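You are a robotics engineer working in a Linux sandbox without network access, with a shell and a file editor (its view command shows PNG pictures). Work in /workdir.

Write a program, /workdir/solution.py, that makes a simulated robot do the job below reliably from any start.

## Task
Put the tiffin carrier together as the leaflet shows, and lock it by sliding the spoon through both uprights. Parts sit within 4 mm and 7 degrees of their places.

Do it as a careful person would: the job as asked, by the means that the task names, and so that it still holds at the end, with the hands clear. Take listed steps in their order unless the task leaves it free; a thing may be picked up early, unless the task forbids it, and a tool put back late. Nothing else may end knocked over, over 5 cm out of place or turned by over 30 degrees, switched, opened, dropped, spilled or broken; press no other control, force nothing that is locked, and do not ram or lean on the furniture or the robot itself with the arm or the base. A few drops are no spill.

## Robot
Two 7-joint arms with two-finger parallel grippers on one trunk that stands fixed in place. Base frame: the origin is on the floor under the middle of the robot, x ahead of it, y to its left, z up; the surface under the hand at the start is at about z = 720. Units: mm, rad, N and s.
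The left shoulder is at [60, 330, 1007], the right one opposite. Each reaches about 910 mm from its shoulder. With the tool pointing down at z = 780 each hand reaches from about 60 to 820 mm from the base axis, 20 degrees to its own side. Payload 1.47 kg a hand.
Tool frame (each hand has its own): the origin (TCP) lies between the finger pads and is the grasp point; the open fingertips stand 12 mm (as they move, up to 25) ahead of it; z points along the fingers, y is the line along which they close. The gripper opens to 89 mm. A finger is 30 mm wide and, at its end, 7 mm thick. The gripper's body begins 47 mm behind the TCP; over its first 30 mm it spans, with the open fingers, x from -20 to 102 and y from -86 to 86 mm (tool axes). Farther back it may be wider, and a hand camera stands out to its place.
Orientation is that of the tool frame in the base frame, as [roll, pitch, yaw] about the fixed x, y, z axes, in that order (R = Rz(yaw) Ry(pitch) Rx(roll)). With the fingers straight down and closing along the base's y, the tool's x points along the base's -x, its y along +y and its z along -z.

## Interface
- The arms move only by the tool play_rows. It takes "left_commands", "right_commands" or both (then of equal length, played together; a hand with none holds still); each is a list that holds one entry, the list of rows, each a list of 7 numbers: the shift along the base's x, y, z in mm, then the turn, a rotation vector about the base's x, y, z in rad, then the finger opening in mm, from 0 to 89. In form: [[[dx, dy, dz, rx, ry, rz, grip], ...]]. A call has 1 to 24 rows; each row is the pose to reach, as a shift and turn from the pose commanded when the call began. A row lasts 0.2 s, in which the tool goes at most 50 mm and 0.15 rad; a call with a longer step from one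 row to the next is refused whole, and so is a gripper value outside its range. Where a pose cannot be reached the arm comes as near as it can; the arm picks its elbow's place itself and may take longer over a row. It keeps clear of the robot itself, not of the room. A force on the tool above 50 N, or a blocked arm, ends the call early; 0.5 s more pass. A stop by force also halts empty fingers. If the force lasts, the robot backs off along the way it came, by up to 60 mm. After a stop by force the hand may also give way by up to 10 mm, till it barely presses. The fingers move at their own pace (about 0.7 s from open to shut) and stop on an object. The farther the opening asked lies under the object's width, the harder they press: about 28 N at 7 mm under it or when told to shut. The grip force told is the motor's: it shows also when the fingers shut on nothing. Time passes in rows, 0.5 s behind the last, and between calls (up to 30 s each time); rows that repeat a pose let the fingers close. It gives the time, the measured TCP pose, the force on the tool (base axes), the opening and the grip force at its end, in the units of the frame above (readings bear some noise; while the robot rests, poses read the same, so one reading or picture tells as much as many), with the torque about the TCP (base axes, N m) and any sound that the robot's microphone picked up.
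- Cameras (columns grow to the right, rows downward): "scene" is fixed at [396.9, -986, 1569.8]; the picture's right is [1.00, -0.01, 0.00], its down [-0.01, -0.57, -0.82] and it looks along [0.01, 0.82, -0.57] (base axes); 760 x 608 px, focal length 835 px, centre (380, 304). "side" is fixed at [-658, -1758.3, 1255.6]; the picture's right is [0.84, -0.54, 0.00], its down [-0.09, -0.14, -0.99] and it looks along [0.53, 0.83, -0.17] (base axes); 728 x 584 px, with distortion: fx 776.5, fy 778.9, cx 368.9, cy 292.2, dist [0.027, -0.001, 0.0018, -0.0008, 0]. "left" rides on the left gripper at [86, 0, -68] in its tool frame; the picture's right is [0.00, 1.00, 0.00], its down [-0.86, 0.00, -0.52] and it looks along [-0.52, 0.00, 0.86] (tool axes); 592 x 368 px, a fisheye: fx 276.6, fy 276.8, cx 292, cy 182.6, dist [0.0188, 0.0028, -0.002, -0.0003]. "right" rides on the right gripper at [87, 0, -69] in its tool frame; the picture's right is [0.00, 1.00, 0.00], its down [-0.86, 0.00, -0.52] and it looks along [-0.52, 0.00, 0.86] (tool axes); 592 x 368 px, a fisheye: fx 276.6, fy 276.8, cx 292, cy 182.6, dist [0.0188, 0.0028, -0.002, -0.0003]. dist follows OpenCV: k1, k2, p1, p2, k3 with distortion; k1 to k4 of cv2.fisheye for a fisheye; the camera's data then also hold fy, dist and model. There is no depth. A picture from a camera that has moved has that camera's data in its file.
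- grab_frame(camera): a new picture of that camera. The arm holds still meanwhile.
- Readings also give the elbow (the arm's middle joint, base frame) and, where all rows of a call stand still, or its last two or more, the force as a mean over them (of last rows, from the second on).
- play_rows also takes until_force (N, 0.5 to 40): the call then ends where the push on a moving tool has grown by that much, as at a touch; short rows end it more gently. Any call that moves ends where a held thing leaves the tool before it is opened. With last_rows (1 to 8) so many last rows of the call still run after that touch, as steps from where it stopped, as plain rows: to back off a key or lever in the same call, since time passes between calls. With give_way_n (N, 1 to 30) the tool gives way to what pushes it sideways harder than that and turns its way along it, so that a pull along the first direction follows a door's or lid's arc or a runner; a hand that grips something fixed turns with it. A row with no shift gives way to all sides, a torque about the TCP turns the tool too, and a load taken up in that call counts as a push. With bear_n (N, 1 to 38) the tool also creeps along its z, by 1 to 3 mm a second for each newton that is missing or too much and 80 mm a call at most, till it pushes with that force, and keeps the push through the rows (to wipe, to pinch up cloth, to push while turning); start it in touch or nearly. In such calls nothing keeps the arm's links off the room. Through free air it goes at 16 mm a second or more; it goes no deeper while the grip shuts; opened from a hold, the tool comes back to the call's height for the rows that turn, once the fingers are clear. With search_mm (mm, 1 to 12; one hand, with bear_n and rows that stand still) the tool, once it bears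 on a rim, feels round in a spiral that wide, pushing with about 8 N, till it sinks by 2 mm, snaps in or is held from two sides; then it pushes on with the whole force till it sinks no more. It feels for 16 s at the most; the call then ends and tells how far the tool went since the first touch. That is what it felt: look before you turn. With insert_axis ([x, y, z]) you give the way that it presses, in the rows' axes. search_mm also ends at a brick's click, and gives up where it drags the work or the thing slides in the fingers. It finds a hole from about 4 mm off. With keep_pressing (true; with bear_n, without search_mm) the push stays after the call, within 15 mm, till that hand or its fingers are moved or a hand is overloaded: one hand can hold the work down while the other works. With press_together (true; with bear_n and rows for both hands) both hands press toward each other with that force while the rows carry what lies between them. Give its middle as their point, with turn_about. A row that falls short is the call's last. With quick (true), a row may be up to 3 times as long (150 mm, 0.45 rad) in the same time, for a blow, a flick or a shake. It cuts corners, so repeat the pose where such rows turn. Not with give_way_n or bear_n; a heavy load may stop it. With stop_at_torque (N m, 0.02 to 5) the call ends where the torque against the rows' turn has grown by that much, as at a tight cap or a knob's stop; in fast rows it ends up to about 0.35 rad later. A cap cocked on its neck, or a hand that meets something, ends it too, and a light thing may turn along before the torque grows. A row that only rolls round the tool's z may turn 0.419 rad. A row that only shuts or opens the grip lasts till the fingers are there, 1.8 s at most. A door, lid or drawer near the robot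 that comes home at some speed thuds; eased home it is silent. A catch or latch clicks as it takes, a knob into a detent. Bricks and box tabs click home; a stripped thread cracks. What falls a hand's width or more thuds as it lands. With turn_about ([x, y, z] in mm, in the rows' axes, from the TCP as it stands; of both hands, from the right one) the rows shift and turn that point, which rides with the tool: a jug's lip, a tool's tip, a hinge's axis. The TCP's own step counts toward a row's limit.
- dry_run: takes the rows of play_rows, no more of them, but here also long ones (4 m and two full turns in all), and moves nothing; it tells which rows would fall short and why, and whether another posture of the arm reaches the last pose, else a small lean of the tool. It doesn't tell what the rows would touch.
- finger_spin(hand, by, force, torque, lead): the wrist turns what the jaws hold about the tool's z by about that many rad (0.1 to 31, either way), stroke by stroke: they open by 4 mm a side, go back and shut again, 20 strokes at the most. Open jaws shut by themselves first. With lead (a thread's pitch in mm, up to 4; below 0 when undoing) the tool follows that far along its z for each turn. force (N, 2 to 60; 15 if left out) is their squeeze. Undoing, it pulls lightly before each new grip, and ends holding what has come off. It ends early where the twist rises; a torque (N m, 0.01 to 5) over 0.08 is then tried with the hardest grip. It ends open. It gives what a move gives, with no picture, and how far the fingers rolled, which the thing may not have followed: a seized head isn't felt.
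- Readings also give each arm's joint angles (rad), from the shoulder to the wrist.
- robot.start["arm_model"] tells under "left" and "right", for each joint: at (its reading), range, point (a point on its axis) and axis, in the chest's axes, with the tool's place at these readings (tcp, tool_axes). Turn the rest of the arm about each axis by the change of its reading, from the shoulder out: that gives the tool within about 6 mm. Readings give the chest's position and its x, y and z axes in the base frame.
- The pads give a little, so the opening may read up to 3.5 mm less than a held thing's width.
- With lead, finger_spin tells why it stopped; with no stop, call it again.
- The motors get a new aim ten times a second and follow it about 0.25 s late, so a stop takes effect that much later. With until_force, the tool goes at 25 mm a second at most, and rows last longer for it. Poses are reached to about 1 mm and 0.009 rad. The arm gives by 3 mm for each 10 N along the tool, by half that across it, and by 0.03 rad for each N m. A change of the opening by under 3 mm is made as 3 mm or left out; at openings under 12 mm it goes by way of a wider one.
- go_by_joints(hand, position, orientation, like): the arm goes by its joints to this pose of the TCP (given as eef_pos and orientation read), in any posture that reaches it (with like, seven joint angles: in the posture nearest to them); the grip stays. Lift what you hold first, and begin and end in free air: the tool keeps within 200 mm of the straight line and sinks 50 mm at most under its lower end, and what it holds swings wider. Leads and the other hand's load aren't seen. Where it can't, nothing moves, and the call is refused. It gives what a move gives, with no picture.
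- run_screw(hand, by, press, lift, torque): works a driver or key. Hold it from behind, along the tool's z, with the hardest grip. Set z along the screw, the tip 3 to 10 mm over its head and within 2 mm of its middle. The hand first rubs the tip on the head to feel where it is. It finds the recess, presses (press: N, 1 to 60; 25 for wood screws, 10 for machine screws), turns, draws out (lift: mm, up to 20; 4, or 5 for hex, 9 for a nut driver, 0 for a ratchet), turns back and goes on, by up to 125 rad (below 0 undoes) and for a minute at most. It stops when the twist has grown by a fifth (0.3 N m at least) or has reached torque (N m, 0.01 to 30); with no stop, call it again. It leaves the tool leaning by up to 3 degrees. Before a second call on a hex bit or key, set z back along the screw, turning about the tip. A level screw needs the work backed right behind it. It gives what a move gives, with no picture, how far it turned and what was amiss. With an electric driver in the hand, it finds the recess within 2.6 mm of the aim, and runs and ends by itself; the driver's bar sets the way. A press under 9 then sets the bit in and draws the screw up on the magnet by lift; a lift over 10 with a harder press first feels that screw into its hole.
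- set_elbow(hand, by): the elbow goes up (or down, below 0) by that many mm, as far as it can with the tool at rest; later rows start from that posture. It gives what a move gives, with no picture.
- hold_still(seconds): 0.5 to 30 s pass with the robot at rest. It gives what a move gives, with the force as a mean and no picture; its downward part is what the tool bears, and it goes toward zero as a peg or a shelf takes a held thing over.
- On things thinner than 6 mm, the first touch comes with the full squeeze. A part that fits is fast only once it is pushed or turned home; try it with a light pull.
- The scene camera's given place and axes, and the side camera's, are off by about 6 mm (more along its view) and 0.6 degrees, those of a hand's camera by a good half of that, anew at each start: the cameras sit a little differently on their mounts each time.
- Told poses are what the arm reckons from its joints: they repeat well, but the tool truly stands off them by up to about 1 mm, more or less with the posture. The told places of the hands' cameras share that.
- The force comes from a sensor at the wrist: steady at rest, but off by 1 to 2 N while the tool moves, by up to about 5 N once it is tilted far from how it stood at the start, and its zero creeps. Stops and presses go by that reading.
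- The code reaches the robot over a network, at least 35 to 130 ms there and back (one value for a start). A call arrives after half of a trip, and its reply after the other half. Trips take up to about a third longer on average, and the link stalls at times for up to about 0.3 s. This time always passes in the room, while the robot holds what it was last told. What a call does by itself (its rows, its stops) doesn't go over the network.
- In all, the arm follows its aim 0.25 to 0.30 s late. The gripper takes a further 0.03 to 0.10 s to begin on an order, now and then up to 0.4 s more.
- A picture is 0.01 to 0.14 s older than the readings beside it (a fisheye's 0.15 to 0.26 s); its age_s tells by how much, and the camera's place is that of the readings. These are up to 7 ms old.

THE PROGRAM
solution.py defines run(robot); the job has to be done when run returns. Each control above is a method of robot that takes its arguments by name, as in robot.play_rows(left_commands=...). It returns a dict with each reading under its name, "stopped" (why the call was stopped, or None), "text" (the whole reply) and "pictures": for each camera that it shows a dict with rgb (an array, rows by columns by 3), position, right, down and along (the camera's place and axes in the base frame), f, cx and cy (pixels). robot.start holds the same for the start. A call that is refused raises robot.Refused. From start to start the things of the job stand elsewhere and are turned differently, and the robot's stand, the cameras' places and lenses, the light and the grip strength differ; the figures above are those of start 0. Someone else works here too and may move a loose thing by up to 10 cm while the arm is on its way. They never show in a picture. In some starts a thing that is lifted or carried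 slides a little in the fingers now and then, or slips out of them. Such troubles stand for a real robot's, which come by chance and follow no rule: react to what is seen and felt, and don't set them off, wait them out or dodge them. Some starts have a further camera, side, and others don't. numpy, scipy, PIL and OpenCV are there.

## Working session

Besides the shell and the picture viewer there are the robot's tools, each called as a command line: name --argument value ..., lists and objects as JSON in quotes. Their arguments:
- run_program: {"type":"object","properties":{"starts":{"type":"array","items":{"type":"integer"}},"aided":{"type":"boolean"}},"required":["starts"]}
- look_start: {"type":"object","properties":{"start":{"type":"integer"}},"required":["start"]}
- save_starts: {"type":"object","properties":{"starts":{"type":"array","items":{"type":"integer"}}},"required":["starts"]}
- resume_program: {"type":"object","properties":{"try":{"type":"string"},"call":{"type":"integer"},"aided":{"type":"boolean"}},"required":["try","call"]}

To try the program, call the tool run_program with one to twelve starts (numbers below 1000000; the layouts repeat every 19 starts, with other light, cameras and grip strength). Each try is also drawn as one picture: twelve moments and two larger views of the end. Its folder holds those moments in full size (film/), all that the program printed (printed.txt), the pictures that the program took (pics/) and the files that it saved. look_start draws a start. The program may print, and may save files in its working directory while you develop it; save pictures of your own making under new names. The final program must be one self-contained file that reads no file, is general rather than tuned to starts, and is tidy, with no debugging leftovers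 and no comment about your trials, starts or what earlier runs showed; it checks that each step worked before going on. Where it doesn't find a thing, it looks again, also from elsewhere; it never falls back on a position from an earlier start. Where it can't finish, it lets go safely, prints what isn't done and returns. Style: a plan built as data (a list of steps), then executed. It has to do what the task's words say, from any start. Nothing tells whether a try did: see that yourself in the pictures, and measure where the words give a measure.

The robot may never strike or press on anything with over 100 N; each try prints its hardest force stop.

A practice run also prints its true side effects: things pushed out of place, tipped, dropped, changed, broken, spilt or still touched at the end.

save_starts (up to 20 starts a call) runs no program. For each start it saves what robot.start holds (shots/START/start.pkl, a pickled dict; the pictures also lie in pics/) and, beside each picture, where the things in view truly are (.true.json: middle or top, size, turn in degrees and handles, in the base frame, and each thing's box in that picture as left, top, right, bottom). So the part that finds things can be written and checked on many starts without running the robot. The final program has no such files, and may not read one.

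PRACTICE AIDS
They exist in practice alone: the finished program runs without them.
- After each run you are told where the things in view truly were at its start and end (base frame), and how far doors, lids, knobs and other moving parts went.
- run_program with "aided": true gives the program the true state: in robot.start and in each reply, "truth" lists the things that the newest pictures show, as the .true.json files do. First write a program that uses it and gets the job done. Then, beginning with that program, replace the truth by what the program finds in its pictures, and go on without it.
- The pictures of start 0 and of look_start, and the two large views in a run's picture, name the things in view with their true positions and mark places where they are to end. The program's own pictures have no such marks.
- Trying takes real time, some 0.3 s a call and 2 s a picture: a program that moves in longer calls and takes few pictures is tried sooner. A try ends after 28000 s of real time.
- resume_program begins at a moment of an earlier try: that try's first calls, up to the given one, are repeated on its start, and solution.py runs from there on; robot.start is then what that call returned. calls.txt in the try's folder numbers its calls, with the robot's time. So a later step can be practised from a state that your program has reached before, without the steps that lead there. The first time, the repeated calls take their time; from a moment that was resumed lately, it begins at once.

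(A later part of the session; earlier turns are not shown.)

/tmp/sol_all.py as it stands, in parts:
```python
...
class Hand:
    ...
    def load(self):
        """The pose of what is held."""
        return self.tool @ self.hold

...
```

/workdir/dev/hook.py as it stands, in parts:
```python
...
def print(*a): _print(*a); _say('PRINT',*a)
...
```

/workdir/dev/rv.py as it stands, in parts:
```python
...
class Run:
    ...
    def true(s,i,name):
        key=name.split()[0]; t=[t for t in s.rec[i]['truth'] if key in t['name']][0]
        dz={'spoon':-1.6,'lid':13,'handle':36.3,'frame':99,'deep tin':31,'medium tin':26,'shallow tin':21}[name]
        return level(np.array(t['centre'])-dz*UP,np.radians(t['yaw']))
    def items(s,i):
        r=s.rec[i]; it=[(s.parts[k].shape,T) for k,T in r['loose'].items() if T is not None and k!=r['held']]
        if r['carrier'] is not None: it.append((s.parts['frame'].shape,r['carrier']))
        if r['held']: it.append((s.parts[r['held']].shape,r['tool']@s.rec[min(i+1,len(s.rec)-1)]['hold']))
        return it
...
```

```bash
cd /workdir; sed -n 1,310p src/e_job.py
```

```text
# ---------------------------------------------------------------- the job

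@dataclass
class Step:
    """Bring a part home along a straight way. Places are in the frame's axes."""
    part: str
    home: tuple                         # of the part's origin
    way: tuple                          # from there outward
    clear: float                        # how far out the part is clear of the carrier
    stops: tuple                        # how far out it halts for a look; the last but one is past all uprights' edges
    seated: bool = True                 # whether its way ends against something
    hover: float = 0.0                  # how far above that way it is carried
    watched: bool = False               # whether the other hand watches it from the side


PLAN = [
    Step("deep tin", (0, 0, 3.7), (0, 0, 1), 207, (153, 135, 7)),
    Step("medium tin", (0, 0, 59.8), (0, 0, 1), 151, (107, 89, 7)),
    Step("shallow tin", (0, 0, 105.7), (0, 0, 1), 105, (71, 53, 7)),
    Step("lid", (0, 0, 141.8), (0, 0, 1), 69, (58, 40, 7)),
    Step("handle", (0, 0, 150.5), (0, 0, 1), 60, (32, 14, 7)),
    Step("spoon", (17.9, 0, 175.6), (1, 0, 0), 165, (146, 133, 25, 14, 5), seated=False, hover=2.6, watched=True),
]

SURVEY = {"left": [(400, 430, 3.9), (520, 330, 2.1), (480, 130, 5.1)],      # x, y and yaw of the tool
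          "right": [(400, -300, 2.4), (520, -200, 4.2), (480, 0, 1.2)]}
WORKSPACE = (200, 950, -480, 720)
ATTEMPTS = 20
STEEPEST = 0.7                          # how far a tool may slant near the table
SLIDES = [pose((x, 0, z), (0, pivot, 0)) for pivot in (0, -0.06, 0.06, -0.15, 0.15, -0.3, 0.3)     # in the tool's axes
          for x, z in ((0, 0), (-5, 0), (5, 0), (0, 5), (0, 11), (0, 17), (0, 24))]
TILTS = [pose(turn=turn) for turn in ((0, 0, 0), (0.2, 0, 0), (-0.2, 0, 0), (0, 0.2, 0), (0, -0.2, 0))]
MEETING_PLACES = [level((x, y, TABLE + 370), yaw) @ rolled(roll) for x in (400, 480, 560) for y in (-150, 0, 150)
                  for yaw in np.arange(12) * np.pi / 6 for roll in np.arange(24) * np.pi / 12]
CONVINCING = 0.37                       # the least merit of a fit that is believed


class Job:
    def __init__(self, robot):
        self.hands = [Hand(robot, name) for name in ("left", "right")]
        self.hand = self.hands[0]       # the one at work
        self.loose = make_parts()       # by name; a part leaves when it is home
        self.frame = self.loose.pop("frame")
        self.carrier = replace(self.frame, name="carrier")      # the frame with all that is on it
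        self.seat = np.zeros(3)         # how far its top part stands off its axis
        self.spoon_rest = Part("spoon rest", spoon_rest_shape())
        self.first_places = []          # where the things stood at the beginning
        self.step = self.part = None    # the step in hand and its part

    def partner(self, hand):
        return self.hands[hand is self.hands[0]]

    @property
    def idle(self):
        return self.partner(self.hand)

    def use(self, hand):
        self.hand = hand
        self.idle.park()

    def others(self, part):
        """The things on the table besides the part and the load."""
        loads = [hand.held for hand in self.hands]
        return [thing for thing in (self.carrier, self.spoon_rest, *self.loose.values())
                if thing is not part and thing not in loads and thing.pose is not None]

    def blockers(self, part):
        things = [(thing.shape, thing.pose) for thing in self.others(part) if thing is not self.spoon_rest]
        return lambda view: view.own + things + (view.load if part is not self.hand.held else [])

    def turns(self):
        """The turns about the frame's axis at which the step can be done."""
        return max(self.frame.twins(np.eye(4)), self.part.twins(np.eye(4)), key=len)

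    def place(self, turn, out):
        """The part's pose so far out on its way."""
        return self.carrier.pose @ turn @ level(np.add(self.step.home, np.multiply(self.step.way, out)))

    def progress(self, T):
        """For the part at T: its turn, how far out it is, and its distance and angle off its way."""
        turn = min(self.turns(), key=lambda turn: norm(difference(self.place(turn, 0), T)[3:]))
        out = apply(inv(self.place(turn, 0)), T[:3, 3]) @ self.step.way
        off = difference(T, self.place(turn, out))
        return turn, out, norm(off[:3]), norm(off[3:]) if self.part.period else tilt_of(T)

    def in_carrier(self, T):
        _, out, distance, _ = self.progress(T)
        return -20 < out < self.step.clear and distance < 40

    # ------------------------------------------------------------ looking

    def tour(self, shift=(0, 0, 0)):
        """Pictures of the whole table, by hand. A hand with a load goes last."""
        views = {}
        for hand in sorted(self.hands, key=lambda hand: bool(hand.held)):
            self.use(hand)
            hand.grip, views[hand] = hand.grip if hand.held else 89, []
            for place in np.add(SURVEY[hand.name], shift):
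                hand.travel(pointing_down((*place[:2], TABLE + 340), place[2]))
                views[hand].append(hand.picture())
        return views

    def survey(self):
        """Calibrate the cameras and find all parts."""
        things, views = [self.carrier, *self.loose.values()], self.tour()
        for hand in self.hands:
            calibrate(hand, views[hand], [], (10, 7, 5, 3, 2, 1.5, 1, 1))
        for thing in things:
            self.spot(thing, sum(views.values(), []), WORKSPACE)
        landmarks = [(thing.shape, thing.pose, self.blockers(thing)) for thing in things if thing.pose is not None]
        for hand in self.hands:
            calibrate(hand, views[hand], landmarks, (2, 1.5, 1, 1, 1))
        for thing in things:
            if not self.spot(thing, sum(views.values(), [])):
                self.hunt(thing)
        self.first_places = np.array([thing.pose[:2, 3] for thing in things])
        self.spoon_rest.pose = self.loose["spoon"].pose

    def search(self, part, views, region):
        """(handicap, fit) for the places in the region where the part may be; the unlikelier has to fit better."""
        blockers = self.blockers(part)
        fits = [(0.01, search_lying(part, lie, views, blockers, region)) for lie in part.lies]
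        if part is self.part and inside(region, self.carrier.pose):
            guesses = [self.place(turn, out) @ tilt for turn in self.turns()[:2] for tilt in TILTS
                       for out in np.arange(-6, self.step.clear - 8, 6)]
            fits.append((0.03, fit_loosely(part.shape, guesses, views, blockers, 4)))
        if part is self.part and part.pickups and len(views) > 1:
            fits.append((0.05, search_leaning(part, views, blockers, region)))
        return [(handicap, f) for handicap, f in fits if f.shown.min() > 8]

    def spot(self, part, views, region=None):
        """Update the part's pose if the views show it there or, with a region, anywhere in that."""
        fits = self.search(part, views, region) if region else []
        if part.pose is not None:
            spread = ON_TABLE if part.lies_flat() else PERCHED
            fits.append((0, fit(part.shape, part.pose, views, self.blockers(part), spread)))
        if part is self.part:           # it cannot be on the table under the carrier
            fits = [(handicap, f) for handicap, f in fits if f.pose[2, 3] > TABLE + 1.5 or gap(f.pose, self.carrier.pose) > 60]
        doubt, found = cheapest((handicap - f.merit, f.pose) for handicap, f in fits)
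        if doubt > -CONVINCING:
            return False
        if part.profile:                # a flat part's roll does not show
            found = heading(found[:3, 3], found[:3, 0])
        before = found if part.pose is None else part.pose
        part.pose = min(part.twins(found), key=lambda T: norm(difference(T, before)[3:]))
        return True

    def find(self, part):
        """Look for a part where it should be, then around there, then everywhere."""
        carrier = self.carrier
        if part.fallen:
            views = [view for turn in (-1.6, 1.6) for view in self.study(part, self.hand.over(part.pose, turn))]
        else:
            views = self.study(part, self.hand.aim)
        if inside(around(part.pose, 150), carrier.pose):
            if self.spot(carrier, views) or self.spot(carrier, views, around(carrier.pose)):
                self.align(views)
        if not part.fallen and self.spot(part, views):
            return
        if not self.spot(part, views, around(part.pose, 250)):
            self.hunt(part)
        if not self.hand.held:
            self.use(min(self.hands, key=lambda hand: norm(hand.shoulder - part.pose[:3, 3])))
            lengthwise = self.hand.over(part.pose, wrap(yaw_of(part.pose) - self.hand.bearing(part.pose), np.pi))
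            if not self.spot(part, self.study(part, lengthwise), around(part.pose, 60)):
                raise Setback(f"the {part.name} is not where it seemed to be")

    def hunt(self, part):
        """Search the whole table for the part, each time from other places."""
        for shift in ((-40, 50, 0.3), (40, -50, -0.3)):
            views = sum(self.tour(shift).values(), [])
            if part is self.part:
                self.spot(self.carrier, views, WORKSPACE)
            if self.spot(part, views, WORKSPACE):
                return
        raise Stuck(f"the {part.name} cannot be found")

    def vantages(self, part, near):
        """The tool poses to the two sides of near from which the part shows best."""
        hand, blockers, across = self.hand, self.blockers(part), level((0, 0, 0), yaw_of(near))

        def worth(tool):
            camera = Camera(hand, tool)
            own_eye = apply(inv(part.pose), camera.pose[:3, 3])
            points, tangents, weights, _ = part.shape.outline(own_eye)
            weights = weights * camera.sees(apply(part.pose, points), blockers(camera))
            weights *= norm(np.cross(tangents, unit(own_eye - points)), axis=1) / norm(own_eye - points, axis=1)
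            return min(weights[points[:, 0] > 0].sum(), weights[points[:, 0] < 0].sum()) / (1 + hand.strain(tool) / 20)

        centre = pose(part.pose[:3, 3], rotvec(near)) if hand.held else pointing_down(part.pose[:3, 3], yaw_of(near))
        return [max((hand.aloft(pose(apply(across, np.array([x, side * y, 0]))) @ centre)
                     for x in (-50, 10, 70) for y in (60, 110, 160)), key=worth) for side in (-1, 1)]

    def study(self, part, near):
        """Pictures of the part from both sides of near."""
        views = []
        for tool in sorted(self.vantages(part, near), key=lambda T: gap(T, self.hand.aim)):
            self.hand.travel(tool)
            views += self.look()
        return views

    def side_view(self):
        view, hand = self.idle.picture(), self.hand
        view.own.append((hand_shape(hand.opening, whole=True), hand.tool))
        view.load = [(hand.held.shape, hand.load)]
        return view

    def look(self, just_taken=False):
        """The working hand's picture, and the other's if it is watching. They tell how the load sits."""
        hand, part = self.hand, self.hand.held
        views = [hand.picture()]
        if not part:
            return views
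        views += [] if self.idle.parked else [self.side_view()]
        blockers, watched = self.blockers(part), len(views) > 1
        kept = fit(part.shape, hand.load, views, blockers, SLID if just_taken or watched else SNUG, (2, 1.5, 1, 1))
        slid = fit_loosely(part.shape, [hand.tool @ slide @ hand.hold for slide in SLIDES], views, blockers, 3)
        best = slid if slid.merit > max(kept.merit + (0.01 if watched else 0.1), CONVINCING) else kept
        if best.best_share < 0.27:
            raise Setback(f"the {part.name} cannot be made out in the fingers")
        if just_taken or watched or part.shift(hand.load, best.pose) > 2.5:
            hand.hold = inv(hand.tool) @ best.pose
        for view in views:
            view.load = [(part.shape, hand.load)]
        return views

    def align(self, views):
        """Refine the carrier's pose by the frame's own edges."""
        carrier, blockers = self.carrier, self.blockers(self.carrier)
        stack = [(carrier.shape, carrier.pose)]
        frame = fit(self.frame.shape, carrier.pose, views, lambda view: blockers(view) + stack, ON_TABLE, (1.5, 1, 1, 1))
        if frame.seen > 120:
            carrier.pose = frame.pose

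    def check_carrier(self, views):
        carrier = self.carrier
        now = fit(carrier.shape, carrier.pose, views, self.blockers(carrier), (3, 3, 0.02, 1e-4, 1e-4, 0.01))
        if now.seen > 35 and (now.best_share < 0.27 or gap(now.pose, carrier.pose) > 4 / len(views)):
            raise Setback("the carrier has moved")

    def post_watcher(self, tools):
        """Bring the idle hand to the side of the load's way, if there is room, and take its bearings by the carrier."""
        watcher, carrier = self.idle, self.carrier
        cost, post = self.best_post(self.hand, tools)
        if cost < np.inf and watcher.can_follow([post]):
            watcher.grip = 89
            watcher.travel(post)
            seen = fit(carrier.shape, carrier.pose, [self.side_view()], self.blockers(carrier), SHIFTED)
            if seen.merit < 0.3:
                raise Setback("the carrier has moved")
            watcher.tool = carrier.pose @ inv(seen.pose) @ watcher.tool

    # ------------------------------------------------------------ choosing

    def crowding(self, tools, grasp):
        """What it costs that the hand, open for this grasp, comes near other things at these tool poses."""
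        if max(map(slant_of, tools)) > STEEPEST:
            return np.inf
        body = hand_shape(grasp.opening, whole=True)
        points = np.vstack([apply(thing.pose, thing.bulk) for thing in self.others(self.part)])
        room = min(body.clearance(apply(inv(T), points[norm(points - T[:3, 3], axis=1) < 240])) for T in tools)
        return np.inf if room < 1 else max(16 - room, 0) ** 2 / 12

    def best_post(self, hand, tools):
        """(cost, tool pose) of the partner's best place for a side view while the hand is at these tool poses."""
        watcher, carrier, busy = self.partner(hand), self.carrier, hand.footprint(tools)

        def cost(post):
            way = [pose(share * difference(watcher.rest, post)[:3]) @ post for share in (0, 0.2, 0.4, 0.6)]
            room = norm(watcher.footprint(way)[:, None] - busy, axis=-1).min()
            slant = np.cos(yaw_of(post) - yaw_of(carrier.pose))
            return np.inf if room < 150 else watcher.strain(post) + 8 * slant ** 2 + (max(220 - room, 0) / 30) ** 2

        posts = [pointing_down(apply(level(carrier.pose[:3, 3], yaw), np.array([distance, 0, 310])), yaw, lean)
                 for yaw in np.arange(0, 2 * np.pi, 0.2) for distance, lean in ((130, -0.45), (180, -0.6))]
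        return cheapest((cost(post), post) for post in posts)

    def easiest_turn(self, hand, hold):
        """(cost, turn) of the easiest way to bring the part home with this hold."""
        best = np.inf, None
        for turn in self.turns():
            tools = [self.place(turn, out) @ inv(hold) for out in np.linspace(0, self.step.clear, 4)]
            cost = max(map(hand.strain, tools))
            if cost < best[0]:
                cost += self.crowding(tools, self.part.grasps[0])
            if cost < best[0] and self.step.watched:
                cost += min(self.best_post(hand, tools)[0], 25)
            best = cheapest([best, (cost, turn)])
        return best

    def onward_cost(self, hand, grasp):
        """What it costs to get the part home from this grasp, if need be by way of the other hand."""
        direct = self.easiest_turn(hand, inv(grasp.carrying))[0]
        if direct < np.inf:
            return direct
        return 100 + min(self.easiest_turn(self.partner(hand), inv(self.part.grasps[0].carrying))[0], 30)

    def choose_grasp(self):
        """Choose a hand and its grasp; return the turn to the part's twin on which it is used."""
        part, options = self.part, []
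        grasps = part.pickups if part.fallen and part.profile else [*part.grasps, *part.pickups]
        for hand, grasp in itertools.product(self.hands, grasps):
            onward = None
            for twin in part.twins(np.eye(4)):
                tools = [raised(part.pose @ twin @ grasp.closing, height) for height in (0, 35, 70, 140, 210)]
                cost = grasp.cost + max(map(hand.strain, tools[:3])) + (hand is not self.hand)
                if cost < np.inf and lowest_point(tools[0], grasp.opening) + grasp.deeper > TABLE + 0.4:
                    onward = self.onward_cost(hand, grasp) if onward is None else onward
```

```bash
cd /workdir; sed -n 311,600p src/e_job.py
```

```text
                    options.append((cost + onward + self.crowding(tools, grasp), hand, grasp, twin))
        for _, hand, grasp, twin in affordable(options, 12):
            closing = part.pose @ twin @ grasp.closing
            self.use(hand)
            if hand.can_follow([hand.aloft(hand.aim), hand.aloft(closing), closing]):
                hand.grasp = grasp
                return twin
        raise Stuck(f"the {part.name} cannot be reached")

    def free_places(self):
        """Level poses on bare table, among or before the places where the things stood."""
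        ground = Delaunay(np.vstack([self.first_places, self.first_places * (0, 1) + (380, 0)]))
        spots = np.mgrid[WORKSPACE[0]:WORKSPACE[1]:20, WORKSPACE[2]:WORKSPACE[3]:20].reshape(2, -1).T
        taken = np.vstack([apply(thing.pose, thing.bulk)[:, :2] for thing in self.others(self.part)])
        return [level((*spot, TABLE), yaw) for spot in spots[ground.find_simplex(spots) >= 0]
                if norm(taken - spot, axis=1).min() > 85 for yaw in np.arange(8) * np.pi / 4]

    def meeting_cost(self, own, other):
        """What it costs that the working and the idle hand meet at these tool poses, each from its own side."""
        hand, idle, slants = self.hand, self.idle, np.array([slant_of(own), slant_of(other)])
        if slants.max() > 1.7 or hand.side * (hand.wrist(own) - idle.wrist(other))[1] < 150:
            return np.inf
        over_carrier = max(250 - gap(at_height(own, TABLE), self.carrier.pose), 0)
        return hand.strain(own) + max(idle.strain(other), idle.strain(drawn_back(other, 90))) + 4 * slants @ slants + (over_carrier / 60) ** 2

    # ------------------------------------------------------------ handling

    def pick(self):
        twin = self.choose_grasp()
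        hand, grasp, part, planned = self.hand, self.hand.grasp, self.part, self.part.pose

        def closing():
            return part.pose @ twin @ grasp.closing

        hand.grip = grasp.opening
        hand.travel(closing())
        hand.feel_to(hand.within_reach(raised(closing(), 65)))
        if not self.spot(part, self.look(), around(part.pose)) or part.shift(planned, part.pose) > 18:
            raise Setback(f"the {part.name} is not where it was")
        hand.feel_to(raised(closing(), 50))
        hand.feel_to(raised(closing(), grasp.deeper / 3), touch=4)
        if not self.spot(part, self.look()) or gap(closing(), hand.tool) > 5 + grasp.deeper / 3:
            raise Setback(f"the {part.name} is not between the fingers")
        if grasp.deeper:
            hand.go(raised(closing(), 3))
            hand.go(drawn_back(closing(), -grasp.deeper), step=1, touch=3)
        else:
            hand.go(closing())
        hand.take(part, part.pose @ twin)
        part.fallen = bool(part.profile) and grasp in part.pickups
        if not self.in_carrier(hand.load):
            hand.go(raised(hand.aim, 25), step=10)
        self.look(just_taken=True)

    def meet(self, offers):
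        """Bring the load before the idle hand, in the air.

        An offer begins with a cost and that hand's tool pose in the load's frame; the hand halts short of
        that pose. Returns the offer that was taken, or None if the hands cannot meet.
        """
        hand, idle, grip = self.hand, self.idle, inv(self.hand.hold)
        options = [(offer[0] + self.meeting_cost(T @ grip, T @ offer[1]), T, offer)
                   for offer in affordable(offers, 6) for T in MEETING_PLACES]
        for _, T, offer in affordable(options, 40):
            own, other = T @ grip, T @ offer[1]
            if hand.can_follow([hand.aloft(hand.aim), own]) and idle.can_follow([drawn_back(other, 90), other]):
                hand.travel(own)
                idle.grip = 89
                idle.travel(drawn_back(other, 90))
                return offer
        return None

    def tell_side(self):
        """Show a flat load edge-on to the idle hand, to learn which of its sides is the upper one."""
        hand, part = self.hand, self.part
        if not self.meet([(0, rolled(roll) @ pointing_down((BOWL_X - 20, 0, 20), 0)) for roll in (-np.pi / 2, np.pi / 2)]):
            raise Stuck(f"the {part.name} cannot be shown to the other hand")
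        views = self.look()
        upright, flipped = (fit(part.profile, hand.load @ rolled(roll), views[1:], self.blockers(part), SLID)
                            for roll in (0, np.pi))
        if flipped.merit > upright.merit:
            hand.hold = hand.hold @ rolled(np.pi)
        part.fallen = False
        self.idle.park()

    def hand_over(self):
        """Pass the load to the other hand. False if the hold does not allow that."""
        giver, taker, part = self.hand, self.idle, self.part
        body, offers = apply(inv(giver.hold), hand_shape(giver.grasp.opening, whole=True).bulk()), []
        for grasp, twin in itertools.product([*part.grasps, *part.pickups], part.twins(np.eye(4))):
            tool = drawn_back(twin @ grasp.closing, -grasp.deeper)
            if hand_shape(grasp.opening, whole=True).clearance(apply(inv(tool), body)) > 8:
                offers.append((grasp.cost + self.onward_cost(taker, grasp), tool, grasp, twin))
        offer = self.meet(offers)
        if not offer:
            return False
        _, tool, taker.grasp, twin = offer
        taker.grip = taker.grasp.opening
        for distance in (45, 0):
            self.look()
            taker.feel_to(drawn_back(giver.load @ tool, distance), touch=4)
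        taker.take(part, giver.load @ twin)
        self.hand = taker
        giver.release()
        self.withdraw()
        self.look(just_taken=True)
        return True

    def withdraw(self):
        """Take the idle hand away from the working one."""
        idle = self.idle
        if gap(idle.aim, self.hand.aim) < 150:
            idle.release()
            idle.go(idle.within_reach(drawn_back(idle.aim, 70)), step=10)
        idle.park()

    def approach(self):
        """Make sure of the carrier's place; return the turn to use and the pictures."""
        hand, carrier, expected = self.hand, self.carrier, self.carrier.pose
        turn = self.easiest_turn(hand, hand.hold)[1]
        views = self.study(carrier, self.place(turn, self.step.clear) @ inv(hand.hold))
        if not (self.spot(carrier, views[-1:], around(expected)) and self.spot(carrier, views)):
            self.find(carrier)
            raise Setback("the carrier is not where it was")
        if gap(carrier.pose, expected) > 10:
            raise Setback("the carrier is not where it was")
        self.align(views)
        return turn, views

    def thread(self):
        """Bring the load from stop to stop, looking at each and feeling its way between them."""
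        hand, step = self.hand, self.step
        turn, views = self.approach()

        def tool(out):
            nesting = self.part.round_plan and out <= step.stops[-1]
            return pose(self.carrier.pose[:3, :3] @ self.seat * nesting + step.hover * UP) @ self.place(turn, out) @ inv(hand.hold)

        def look_and_correct(out):
            latest = self.look()
            self.check_carrier(latest)
            if out >= step.stops[0]:
                views.append(latest[0])
                self.align(views)
            if np.abs(difference(tool(out), hand.aim) * (1, 1, 1, 100, 100, 100)).max() > 0.4:
                hand.feel_to(tool(out), step=2, touch=4)

        hand.travel(tool(step.clear))
        hand.feel_to(tool(step.clear))
        if step.watched:
            self.post_watcher([tool(out) for out in np.linspace(0, step.clear, 4)])
        outward = self.place(turn, 0)[:3, :3] @ step.way
        for out, end in zip((step.clear, *step.stops), step.stops):
            look_and_correct(out)
            if out - end > 20:
                hand.feel_to(tool(end), touch=4)
                continue
            before = hand.force()
            if not hand.go(tool(end), step=1.5, touch=3) or (hand.force() - before) @ outward > 1.0:
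                raise Setback(f"the {step.part} has met an upright")
        look_and_correct(step.stops[-1])

    def slide(self, end, **how):
        """Move the load along its way, from where it is, till it is that far out. False after a touch."""
        turn, out, _, _ = self.progress(self.hand.load)
        shift = self.place(turn, end)[:3, 3] - self.place(turn, out)[:3, 3]
        return self.hand.go(pose(shift) @ self.hand.aim, **how)

    def insert(self):
        hand, step = self.hand, self.step
        _, out, distance, angle = self.progress(hand.load)
        if not (-20 < out < step.stops[-2] + 2 and distance < 4 and angle < 0.09):
            self.back_off()
            self.thread()
        end = -4 if step.seated else 0
        touched = not self.slide(end, step=1, touch=3)
        if touched and step.seated and 1.5 < self.progress(hand.load)[1] < 8:
            self.slide(end, step=1, touch=8)
        out = self.progress(hand.load)[1]
        if touched and out > (4.5 if step.seated else 2.5):
            raise Setback(f"the {step.part} has stopped {out:.0f} mm short")
        self.let_go(hand.load)

    def let_go(self, T):
        """Leave the load at T."""
        self.part.pose = T
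        self.hand.release()
        self.hand.feel_to(raised(self.hand.aim, 35))

    def put_down(self, places):
        """Put the load down at the easiest of these places. False if none will do."""
        hand, grip = self.hand, inv(self.hand.hold)
        options = [(hand.strain(T @ grip) + gap(T, self.carrier.pose) / 30, T) for T in places]
        cost, place = cheapest((cost + self.crowding([T @ grip], hand.grasp), T) for cost, T in affordable(options, 80))
        if cost == np.inf:
            return False
        hand.travel(place @ grip)
        if hand.go(hand.within_reach(raised(place @ grip, 40)), touch=4):
            hand.go(raised(place @ grip, -30), step=1.5, touch=3)
        self.let_go(place)
        return True

    def set_aside(self):
        """Put the load down as it was laid out, within easy reach. False if the hold does not allow that."""
        return self.put_down([self.spoon_rest.pose] if self.part.lies[0].height else self.free_places())

    def get_rid(self):
        """Put the load down on bare table, however it sits in the fingers."""
        if not self.put_down([pointing_down(T[:3, 3] + 50 * UP, yaw_of(T)) @ self.hand.hold for T in self.free_places()]):
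            raise Stuck(f"there is no room to put the {self.part.name} down")
        self.part.fallen = True

    def back_off(self):
        """Rise clear of everything, with the load if there is one."""
        hand = self.hand
        if not hand.held:
            hand.release()
        elif self.in_carrier(hand.load) and not self.slide(self.step.clear, touch=10):
            raise Setback(f"the {self.part.name} is caught in the carrier")
        hand.go(hand.aloft(hand.aim))
        self.withdraw()

    def take_stock(self):
        """See what has become of the part. True if it is home."""
        hand, part = self.hand, self.part
        self.back_off()
        if hand.held:
            try:
                self.look()
                return False
            except Setback:
                self.get_rid()
        self.find(part)
        part.fallen &= not self.in_carrier(part.pose)
        _, out, distance, angle = self.progress(part.pose)
        return abs(out) < 2.8 and distance < 3.5 and angle < 0.09

    def advance(self):
        """Take the part and bring it home or, if the hold does not allow that, prepare a better one."""
        if not self.hand.held:
            self.pick()
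        if self.part.fallen:
            self.tell_side()
        if self.easiest_turn(self.hand, self.hand.hold)[0] < np.inf:
            self.insert()
        elif not (self.set_aside() or self.hand_over()):
            self.get_rid()

    def carry_out(self, step):
        """Each round but the first begins by checking what the one before has achieved."""
        self.step, self.part = step, self.loose[step.part]
        for attempt in range(ATTEMPTS):
            try:
                if attempt and self.take_stock():
                    return self.add_to_carrier()
                self.advance()
            except Setback as setback:
                print(f"Setback: {setback}.")
        raise Stuck(f"the {step.part} would not go home")

    def add_to_carrier(self):
        part, carrier, height = self.loose.pop(self.step.part), self.carrier, self.step.home[2]
        if self.step.seated:
            self.seat = np.clip(apply(inv(carrier.pose), part.pose[:3, 3]), -1.8, 1.8) * (1, 1, 0)
            rim = [Lie([(z + height, marks) for z, marks in part.lies[0].plan[:1]])]
            self.carrier = replace(carrier, shape=carrier.shape.joined(part.shape, self.seat + height * UP),
                                   lies=rim if part.round_plan else carrier.lies)

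    def leave(self):
        """Put down what is still held and clear the hands."""
        self.hand = max(self.hands, key=lambda hand: (bool(hand.held), hand is self.hand))
        self.back_off()
        if self.hand.held and not self.set_aside():
            self.get_rid()
        self.hand.park()


def run(robot):
    job, left = Job(robot), list(PLAN)
    try:
        job.survey()
        while left:
            job.carry_out(left[0])
            print(f"The {left.pop(0).part} is in place.")
    except (Stuck, Setback, robot.Refused) as reason:
        print(f"Stopping: {reason}. Not done: {', '.join(step.part for step in left)}.")
    try:
        job.leave()
    except (Stuck, Setback, robot.Refused) as reason:
        print(f"The hands are not clear: {reason}.")
```

```bash
cd /workdir; cat dev/hook.py dev/drop.py dev/resume.py dev/rv.py dev/off.py dev/t_fall.py dev/build.sh dev/ed.py
```

```text
# ======== debug hook (dev builds only)
import pickle as _pk, time as _tm, traceback as _tb, base64 as _b64, zlib as _z
_LOG=[]; _S={'t':0,'job':None,'truth':None,'n':0,'rel':None,'ck':{}}
_RESUME=None
def _f(a,n=1): return '['+' '.join('%.*f'%(n,v) for v in a)+']'
def _say(*a): _LOG.append(('say','%d %.0fs '%(_S['n'],_S['t'])+' '.join(map(str,a))))
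_print=print
def print(*a): _print(*a); _say('PRINT',*a)
_DZ={'spoon':-1.6,'lid':13,'handle':36.3,'carrier':99,'deep tin':31,'medium tin':26,'shallow tin':21}
def _true(name):
    key={'carrier':'frame'}.get(name,name).split()[0]
    for t in _S['truth'] or []:
        if key in t['name']: return t
def _err(part,T):
    t=_true(part.name)
    if not t: return ''
    c=apply(T,np.array([0,0,_DZ[part.name]]))
    return 'err %s yaw %.1f tilt %.1f/%s'%(_f(c-t['centre']),np.degrees(wrap(yaw_of(T)-np.radians(t['yaw']),part.period or 1e-9)),np.degrees(tilt_of(T)),t['tilt'])
class _Robot:
    def __init__(s,r,start): s.r=r; s.start=start; s.Refused=r.Refused
    def __getattr__(s,n):
        def call(**k):
            _S['n']+=1
            try: r=getattr(s.r,n)(**k)
            except s.Refused as e: _say('REFUSED',n,e); raise
            _S['t']=r.get('time',_S['t'])
            if r.get('truth'): _S['truth']=r.get('truth')
            if n=='dry_run' and 'short' in r['text']: _say('dry',r['text'][:200])
            if n in('play_rows','hold_still'):
                j=_S['job']; h=[x for x in ('left','right') if x+'_commands' in k]; h=h[0] if h else j.hand.name
                extra=[l[:90] for l in r['text'].split('\n') if l and not l.startswith(('time','left_','right_','chest','left joints','head pan','right joints','stopped in row','truth'))]
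                if r['stopped'] or extra or n=='hold_still': _say(n,(r['stopped'] or '')[:70],extra,_f(r[h+'_eef_pos']),'F',_f(r[h+'_wrist_force'],2),'w',r[h+'_grip_width'])
                t=j.part and r.get('truth') and _true(j.part.name)
                if t:
                    T=pose(r[h+'_eef_pos'],Rotation.from_euler('xyz',r[h+'_orientation']).as_rotvec())
                    held=j.hand and j.hand.held
                    rel=np.r_[apply(inv(T),np.array(t['centre'])) if held else t['centre'],np.degrees(wrap(np.radians(t['yaw'])-(yaw_of(T) if held else 0))),t['tilt']]
                    if _S['rel'] is None or np.abs(rel-_S['rel']).max()>1.9:
                        _S['rel']=rel; _say('   TRUE',j.part.name,'in tool' if held else 'at',_f(rel),t['foot_top_z'],'tool',_f(T[:3,3],0),'w',r[h+'_grip_width'])
            return r
        return call
_picture=Hand.picture
def _pic(s):
    v=_picture(s); j=_S['job']; v.index=sum(e[0]=='view' for e in _LOG)
    _LOG.append(('view',dict(i=v.index,hand=s.name,tool=v.tool,mount=s.mount,opening=s.opening,held=s.held and s.held.name,hold=s.hold,truth=_S['truth'],jpg=cv2.imencode('.png',v.rgb)[1],loose={k:p.pose for k,p in j.loose.items()},carrier=j.carrier.pose)))
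    return v
Hand.picture=_pic
_fit=fit
def fit(shape,start,views,*a,**k):
    f=_fit(shape,start,views,*a,**k); _S.setdefault('fits',[]).append(f); return f
def _ff(f): return '%.2f%s%d'%(f.merit,_f(f.confirmed/(f.shown+3),2),f.seen)
def _wrap(name,after):
    old=getattr(Job,name)
    def new(s,*a,**k):
        _S['fits']=[]; _S['hold']=s.hand.hold
        try: r=old(s,*a,**k)
        except Setback:
            _say(name,'raised',[_ff(f) for f in _S['fits'][-4:]]); raise
        after(s,r,*a,**k); return r
    setattr(Job,name,new)
def _best(): return ' '.join(_ff(f) for f in sorted(_S['fits'],key=lambda f:-f.merit)[:2])
_wrap('spot',lambda s,r,p,views,region=None:_say('spot',p.name,[v.index for v in views],r,' '.join('%d:'%(100*h)+_ff(f) for h,f in (_S['cands'] if region else [])),'last',_ff(_S['fits'][-1]) if _S['fits'] else '',*((_f(p.pose[:3,3]),'%.1f'%np.degrees(yaw_of(p.pose)),_err(p,p.pose)) if p.pose is not None else ())))
_wrap('look',lambda s,v,**k:s.hand.held and _say('hold',[w.index for w in v],s.hand.held.name,'kept',_ff(_S['fits'][0]),'slid',_ff(max(_S['fits'][1:],key=lambda f:f.merit)),'NEW' if s.hand.hold is not _S['hold'] else '',_f(s.hand.hold[:3,3]),_f(np.degrees(rotvec(pose(turn=(np.pi,0,0))@s.hand.hold))),'w',s.hand.opening,_err(s.hand.held,s.hand.load)))
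_wrap('align',lambda s,r,views:_say('align',_best(),_f(s.carrier.pose[:2,3]),'%.1f'%np.degrees(yaw_of(s.carrier.pose)),_err(s.carrier,s.carrier.pose)))
_wrap('check_carrier',lambda s,r,v:_say('check',[w.index for w in v],_best(),_f(difference(_S['fits'][-1].pose,s.carrier.pose)[:2])))
_wrap('post_watcher',lambda s,r,t:_say('watcher',_f(s.idle.aim[:3,3]),'%.0f'%np.degrees(yaw_of(s.idle.aim)),_best(),_S['fits'] and _f(difference(_S['fits'][-1].pose,s.carrier.pose)*(1,1,1,57,57,57))))
def _truly(s):
    t,c=_true(s.part.name),_true('carrier')
    return 'TRULY %s yaw %.0f tilt %s'%(_f(apply(inv(level(np.array(c['centre'])-99*UP,np.radians(c['yaw']))),np.array(t['centre'])-_DZ[s.part.name]*UP)),np.degrees(wrap(np.radians(t['yaw']-c['yaw']),np.pi)),t['tilt']) if t and c else ''
_wrap('take_stock',lambda s,r:s.hand.held or _say('home',s.part.name,r,_f(s.progress(s.part.pose)[1:],2),_truly(s)))
_wrap('choose_grasp',lambda s,r:_say('=== grasp',s.part.name,s.hand.name,_f(s.hand.grasp.closing[:3,3]),_f(s.hand.grasp.closing[:3,2],2),_f(s.hand.grasp.closing[:3,0],2),'twin %.0f'%np.degrees(yaw_of(r))))
_wrap('meet',lambda s,r,o:_say('=== meet',*[(h.name,_f(h.tool[:3,3],0),'z',_f(h.tool[:3,2],2),'x',_f(h.tool[:3,0],2)) for h in (s.hand,s.idle)]))
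_wrap('tell_side',lambda s,r:_say('=== side',[_ff(f) for f in _S['fits'][-2:]],_err(s.part,s.hand.load)))
_wrap('hand_over',lambda s,r:_say('=== handed over',s.hand.name,_err(s.part,s.hand.load)))
_wrap('put_down',lambda s,r,p:_say('=== put down',r,_f(s.part.pose[:3,3])))
_cand=Job.search
def _cands(s,*a): _S['cands']=_cand(s,*a); return _S['cands']
Job.search=_cands
_let=Job.let_go
def _let_go(s,T): _say('let go',_f((inv(s.carrier.pose)@s.hand.load)[:3,3]),_truly(s)); _let(s,T)
Job.let_go=_let_go
_carry=Job.carry_out
def _carry_out(s,step):
    _S['ck'][step.part]=dict(n=_S['n'],hands=[{k:getattr(h,k) for k in ('mount','aim','grip','tool','opening','roll')} for h in s.hands],hand=s.hands.index(s.hand),loose={k:p.pose for k,p in s.loose.items()},carrier=s.carrier.pose,first=s.first_places,rest=s.spoon_rest.pose,seat=s.seat)
    _say('######## STEP',step.part); _carry(s,step)
Job.carry_out=_carry_out
_init=Job.__init__
def _new(s,r): _init(s,r); _S['job']=s
Job.__init__=_new
_run=run
def run(robot):
    start=robot.start
    if _RESUME:
        start,name,ck=_pk.loads(_z.decompress(_b64.b64decode(_RESUME))); _S['n']=ck['n']
        def survey(s):
            for h,d in zip(s.hands,ck['hands']): h.__dict__.update(d)
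            for k,T in ck['loose'].items(): s.loose[k].pose=T
            s.hand=s.hands[ck['hand']]; s.carrier.pose=ck['carrier']; s.first_places=ck['first'] if 'rest' in ck else np.array([T[:2,3] for T in ck['first'].values()]); s.spoon_rest.pose=ck['rest'] if 'rest' in ck else ck['first']['spoon']; s.seat=ck.get('seat',np.zeros(3))
        done=[]
        while PLAN[0].part!=name: done.append(PLAN.pop(0))
        def survey2(s):
            for st in done: s.step=st; s.carrier.pose=s.loose[st.part].pose=np.eye(4); s.add_to_carrier()
            survey(s)
        Job.survey=survey2
    t0=_tm.process_time()
    try: _run(_Robot(robot,start))
    except Exception: print(_tb.format_exc())
    finally:
        _say('cpu %.0f'%(_tm.process_time()-t0))
        open('log.txt','w').write('\n'.join(e[1] for e in _LOG if e[0]=='say')+'\n')
        _pk.dump(({k:v for k,v in start.items()},[e[1] for e in _LOG if e[0]=='view']),open('views.pkl','wb'))
        _pk.dump(_S['ck'],open('ck.pkl','wb'))


# ======== drop harness (dev only): the part is dropped on purpose instead of being inserted
_DROPS={'handle':2,'spoon':2}
_SHORT=True
_rng=None
_insert=Job.insert
class _Next(Exception): pass
def _drop_insert(s):
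    global _rng
    hand,part=s.hand,s.part
    if _rng is None: _rng=np.random.default_rng(int(abs(s.carrier.pose[0,3])*1000))
    if _DROPS.get(part.name,0)<=0:
        if _SHORT and part.name=='handle':
            s.set_aside(); s.back_off(); raise _Next()
        return _insert(s)
    _DROPS[part.name]-=1
    if _SHORT:
        taken=np.vstack([apply(t.pose,t.bulk)[:,:2] for t in s.others(part)])
        c=[T for T in s.free_places() if hand.strain(T@inv(hand.hold))<3 and T[0,3]>350]
        c=sorted(c,key=lambda T:-norm(taken-T[:2,3],axis=1).min())[:120]
        T=at_height(c[_rng.integers(len(c))]@inv(hand.hold),TABLE+290)
    else:
        turn=s.easiest_turn(hand,hand.hold)[1]
        rows=hand.route([hand.aloft(s.place(turn,s.step.clear)@inv(hand.hold))],20,0.1)
        rows=[R for R in rows if gap(at_height(R@hand.hold,TABLE),s.carrier.pose)>130] or rows[:1]
        T=at_height(rows[_rng.integers(len(rows))],TABLE+290)
    hand.travel(T)
    T=at_height(hand.aim,TABLE+_rng.uniform(130,290))@pose(turn=_rng.normal(0,0.22,3)*(1,0.6,0))
    hand.go(T)
    _say('!!!! DROP',part.name,_f(hand.tool[:3,3]))
    hand.held=None; hand.set_grip(60)
    part.pose,part.fallen=part.lies[0].at(level((*hand.load[:2,3],TABLE),yaw_of(hand.load))),True
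    raise Setback('dropped on purpose')
Job.insert=_drop_insert
if _SHORT: del PLAN[:4]
_carry2=Job.carry_out
def _carry3(s,step):
    try: _carry2(s,step)
    except _Next: pass
    except Stuck as e:
        if not _SHORT: raise
        print('STUCK',e); s.leave()
Job.carry_out=_carry3
# usage: resume.py RUN_FOLDER STEP [extra.py]  -> builds solution.py that resumes at that step; prints the call number
import sys,pickle,zlib,base64,subprocess,numpy as np
d='/workdir/runs/'+sys.argv[1]; name=sys.argv[2]
start,_=pickle.load(open(d+'/views.pkl','rb')); ck=pickle.load(open(d+'/ck.pkl','rb'))[name]
start=dict(start); start['pictures']={k:{**p,'rgb':np.zeros_like(p['rgb'])} for k,p in start['pictures'].items() if k in('left','right')}
blob=base64.b64encode(zlib.compress(pickle.dumps((start,name,ck)))).decode()
subprocess.run(['/workdir/dev/build.sh','dev/hook.py',*sys.argv[3:]],cwd='/workdir')
s=open('/workdir/solution.py').read().replace('_RESUME=None','_RESUME=%r'%blob); open('/workdir/solution.py','w').write(s)
print('call',ck['n'])
import sys; sys.path.insert(0,'/workdir/dev')
from off import *
class Run:
    def __init__(s,name):
        d=glob.glob(f'/workdir/runs/{name}*')[0] if not name.startswith('/') else name
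        if glob.glob(f'/workdir/runs/{name}'): d=f'/workdir/runs/{name}'
        s.start,s.rec=pickle.load(open(d+'/views.pkl','rb')); s.hands={k:Hand(Fake(s.start),k) for k in ('left','right')}; s.parts=make_parts()
        for r in s.rec: s.hands[r['hand']].mount=r['mount']
    def view(s,i):
        r=s.rec[i]; h=s.hands[r['hand']]; h.tool=r['tool']; h.opening=r['opening']; h.held=s.parts.get(r['held']); h.hold=r['hold']
        return View(h,cv2.imdecode(r['jpg'],1))
    def true(s,i,name):
        key=name.split()[0]; t=[t for t in s.rec[i]['truth'] if key in t['name']][0]
        dz={'spoon':-1.6,'lid':13,'handle':36.3,'frame':99,'deep tin':31,'medium tin':26,'shallow tin':21}[name]
        return level(np.array(t['centre'])-dz*UP,np.radians(t['yaw']))
    def items(s,i):
        r=s.rec[i]; it=[(s.parts[k].shape,T) for k,T in r['loose'].items() if T is not None and k!=r['held']]
        if r['carrier'] is not None: it.append((s.parts['frame'].shape,r['carrier']))
        if r['held']: it.append((s.parts[r['held']].shape,r['tool']@s.rec[min(i+1,len(s.rec)-1)]['hold']))
        return it
if __name__=='__main__':
    R=Run(sys.argv[1]); sc=int(sys.argv[2]); ids=list(map(int,sys.argv[3:]))
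    mont([lab(draw(R.view(i),R.items(i) if sc>0 else [],abs(sc),lambda v:v.own),i) for i in ids],max(1,3//abs(sc)+(abs(sc)==2)))
import sys,pickle,glob,time
sys.path.insert(0,'/workdir/dev')
src=''.join(open(f).read() for f in sorted(glob.glob('/workdir/src/*.py')))
open('/tmp/sol_all.py','w').write(src)
sys.path.insert(0,'/tmp')
from sol_all import *
from mont import mont,lab
np.set_printoptions(precision=2,suppress=True,linewidth=160)
class Fake:
    class Refused(Exception): pass
    def __init__(s,start): s.start=start
def truth_of(tr):
    out={}
    for t in tr:
        n=t['name'].replace('tiffin','').strip(); out[n]=t
    return out
def load_survey(n):
    start,log=pickle.load(open(f'/workdir/runs/008_start{n}/survey.pkl','rb'))
    rb=Fake(start); hands={k:Hand(rb,k) for k in ('left','right')}; views={'left':[],'right':[]}
    for k,tool,rgb,op in log:
        h=hands[k]; h.tool=tool; h.opening=op; views[k].append(View(h,rgb))
    return start,hands,views
def draw(view,items,sc=2,blockers=None):
    im=cv2.resize(view.rgb[:,:,::-1],None,fx=sc,fy=sc,interpolation=cv2.INTER_CUBIC).copy()
    for shape,T in items:
        p,_,w,key=shape.outline(apply(inv(T),view.pose[:3,3])); p=apply(T,p)
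        if not len(p): continue
        s=view.sees(p,blockers(view) if blockers else ())
        for (u,v),k in zip(view.project(p[s]),key[s]):
            x,y=int(round((u+.5)*sc-.5)),int(round((v+.5)*sc-.5))
            im[y:y+1+(sc>2),x:x+1+(sc>2)]=(255,0,255) if k else (255,255,0)
    return im
# offline: find fallen parts in recorded views
import sys; sys.path.insert(0,'/workdir/dev')
from rv import *
def job_at(R,i,name):
    job=Job(Fake(R.start)); job.hands=[R.hands['left'],R.hands['right']]; r=R.rec[i]; job.hand=R.hands[r['hand']]
    for st in PLAN:
        job.step=st
        if st.part==name: break
        job.carrier.pose=job.loose[st.part].pose=np.eye(4); job.add_to_carrier()
    job.carrier.pose=r['carrier']
    for k,p in job.loose.items(): p.pose=r['loose'][k]
    job.spoon_rest.pose=R.rec[8]['loose']['spoon']; job.part=job.loose[name]
    return job
if __name__=='__main__':
  ims=[]
  for a in sys.argv[1:]:
    run,name,ids=a.split(':'); ids=list(map(int,ids.split(',')))
    R=Run(run); job=job_at(R,ids[0],name); views=[R.view(i) for i in ids]; p=job.part; t0=time.process_time()
    t=[t for t in R.rec[ids[0]]['truth'] if name in t['name']]
    fits=[f for _,f in job.search(p,views,around(p.pose,250))]
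    print(a,'true',t and (t[0]['centre'],t[0]['yaw'],t[0]['tilt']),'%.0fs'%(time.process_time()-t0))
    for f in fits: print('   %.2f'%f.merit,f.confirmed/(f.shown+3),f.shown,None if f.pose is None else (f.pose[:3,3],np.degrees(Rotation.from_matrix(f.pose[:3,:3]).as_euler('xyz'))))
    b=best_of(fits)
    ims+=[lab(draw(v,[(p.shape,b.pose)],1,job.blockers(p)),i) for v,i in zip(views[:2],ids)]
  mont(ims,2)
#!/bin/bash
# build.sh [extra files...]
cd /workdir; cat src/*.py "$@" > solution.py
G='/workdir/src/a_geometry.py'; V='/workdir/src/b_vision.py'; P='/workdir/src/c_parts.py'; H='/workdir/src/d_hand.py'; J='/workdir/src/e_job.py'; K='/workdir/dev/hook.py'
def sub(f,a,b):
    s=open(f).read(); assert s.count(a)==1,(f,a,s.count(a)); open(f,'w').write(s.replace(a,b))
def between(f,a,b,new):
    s=open(f).read(); i=s.index(a); j=s.index(b,i); open(f,'w').write(s[:i]+new+s[j:])
```

View /tmp/b.png

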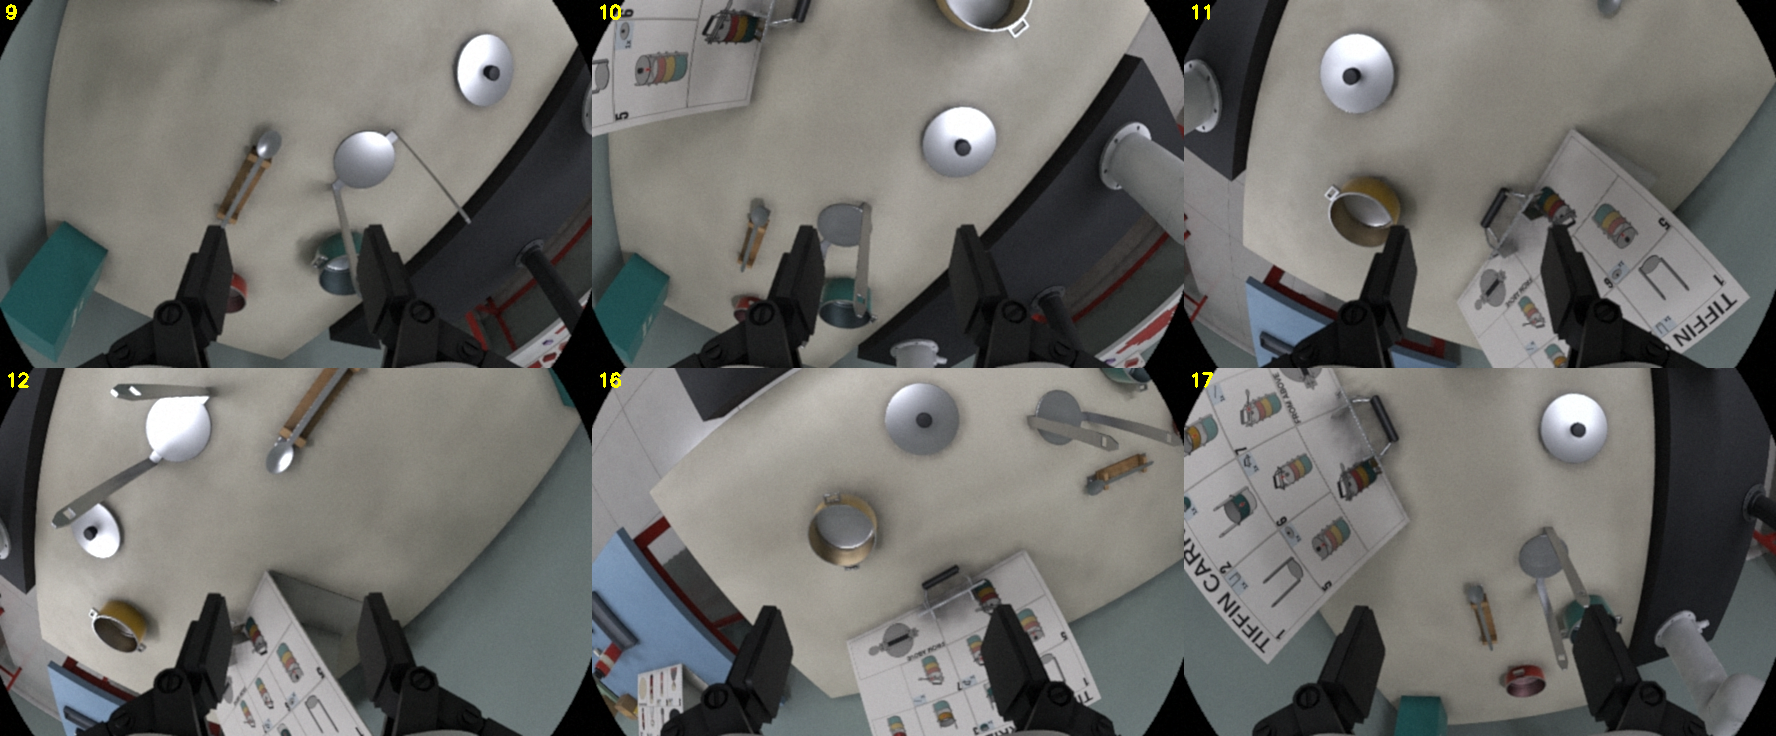

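```bash
cd /workdir; ls shots/0/ shots/0/pics; python - <<'E'
import json,glob,numpy as np
for n in range(19):
    seen={}
    for f in glob.glob(f'shots/{n}/pics/*.true.json'):
        d=json.load(open(f))
        d=d if isinstance(d,list) else d.get('things',d)
        for t in d: seen[t['name']]=t
    if n==0: print(seen.keys()); print([t for k,t in seen.items() if 'leaf' in k or 'card' in k])
    print(n,' | '.join('%s %s'%(k.replace('tiffin ','')[:7],np.round(t.get('centre',t.get('middle',[0,0,0]))[:2]).astype(int).tolist())+(' y%d %s'%(t.get('yaw',t.get('turn',0)),t['size']) if 'leaf' in k else '') for k,t in sorted(seen.items())))
E
```

```text
shots/0/:
pics
start.pkl

shots/0/pics:
000_left.json
000_left.png
000_left.true.json
000_right.json
000_right.png
000_right.true.json
000_scene.json
000_scene.png
000_scene.true.json
000_side.json
000_side.png
000_side.true.json
dict_keys(['tiffin frame', 'deep tiffin tin', 'medium tiffin tin', 'shallow tiffin tin', 'tiffin lid', 'tiffin handle', 'tiffin spoon', 'leaflet'])
[{'name': 'leaflet', 'centre': [800.0, -87.0, 853.0], 'size': [420.0, 193.0, 265.0], 'yaw': -87.0, 'tilt': 0, 'foot_top_z': [720.0, 985.0], 'box': [7, 215, 236, 407]}]
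0 deep ti [358, 401] | leaflet [800, -87] y-87 [420.0, 193.0, 265.0] | medium  [348, -194] | shallow [450, 563] | frame [448, 164] | handle [607, -4] | lid [405, -9] | spoon [580, 351]
1 deep ti [478, 272] | leaflet [805, -202] y-85 [420.0, 193.0, 265.0] | medium  [521, -256] | shallow [479, 504] | frame [501, 103] | handle [574, -63] | lid [421, -49] | spoon [630, 251]
2 deep ti [352, 224] | leaflet [760, -140] y-93 [420.0, 193.0, 265.0] | medium  [533, -339] | shallow [354, 486] | frame [332, 53] | handle [470, 17] | lid [317, -100] | spoon [530, 201]
3 deep ti [344, 503] | leaflet [731, -70] y-94 [420.0, 193.0, 265.0] | medium  [481, -216] | shallow [496, 627] | frame [338, 224] | handle [668, 272] | lid [451, 50] | spoon [530, 351]
4 deep ti [316, 201] | leaflet [735, -270] y-80 [420.0, 193.0, 265.0] | medium  [425, -351] | shallow [470, 402] | frame [397, 42] | handle [492, -133] | lid [326, -173] | spoon [530, 151]
5 deep ti [290, 327] | medium  [374, -263] | shallow [442, 461] | frame [348, 124] | handle [535, -22] | lid [289, -43] | spoon [530, 251]
6 deep ti [570, 419] | medium  [646, -301] | shallow [878, 177] | frame [540, 225] | handle [664, 61] | lid [506, -26] | spoon [730, 251]
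7 deep ti [329, 430] | leaflet [763, -27] y-89 [420.0, 193.0, 265.0] | medium  [381, -248] | shallow [557, 501] | frame [474, 149] | handle [572, -143] | lid [345, -50] | spoon [580, 301]
8 deep ti [274, 359] | medium  [333, -172] | shallow [319, 579] | frame [282, 151] | handle [540, 103] | lid [385, -5] | spoon [530, 351]
9 deep ti [426, 137] | medium  [617, -327] | shallow [616, 391] | frame [557, -148] | handle [586, -4] | lid [413, -38] | spoon [630, 201]
10 deep ti [397, 338] | leaflet [811, -75] y-81 [420.0, 193.0, 265.0] | medium  [423, -200] | shallow [533, 365] | frame [427, 144] | handle [608, -56] | lid [474, -50] | spoon [630, 251]
11 deep ti [473, 238] | medium  [485, -312] | shallow [462, 530] | frame [457, 68] | handle [626, 26] | lid [447, -118] | spoon [630, 251]
12 deep ti [393, 277] | leaflet [715, -271] y-84 [420.0, 193.0, 265.0] | medium  [435, -281] | shallow [440, 533] | frame [404, 98] | handle [630, 57] | lid [369, -66] | spoon [580, 251]
13 deep ti [393, 281] | medium  [330, -250] | shallow [554, 495] | frame [492, 95] | handle [551, -69] | lid [349, -88] | spoon [580, 301]
14 deep ti [324, 428] | medium  [481, -301] | shallow [607, 425] | frame [372, 110] | handle [570, 75] | lid [402, -74] | spoon [580, 251]
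15 deep ti [310, 226] | leaflet [741, -165] y-83 [420.0, 193.0, 265.0] | medium  [536, -300] | shallow [568, 404] | frame [304, 20] | handle [477, -42] | lid [357, -195] | spoon [530, 201]
16 deep ti [404, 190] | leaflet [708, -286] y-85 [420.0, 193.0, 265.0] | medium  [358, -387] | shallow [386, 443] | frame [415, 8] | handle [504, -159] | lid [349, -157] | spoon [530, 201]
17 deep ti [312, 280] | leaflet [706, -199] y-88 [420.0, 193.0, 265.0] | medium  [302, -190] | shallow [482, 478] | frame [352, 105] | handle [496, 68] | lid [356, -47] | spoon [530, 301]
18 deep ti [451, 249] | medium  [460, -373] | shallow [502, 448] | frame [486, 43] | handle [488, -146] | lid [338, -128] | spoon [580, 251]
```

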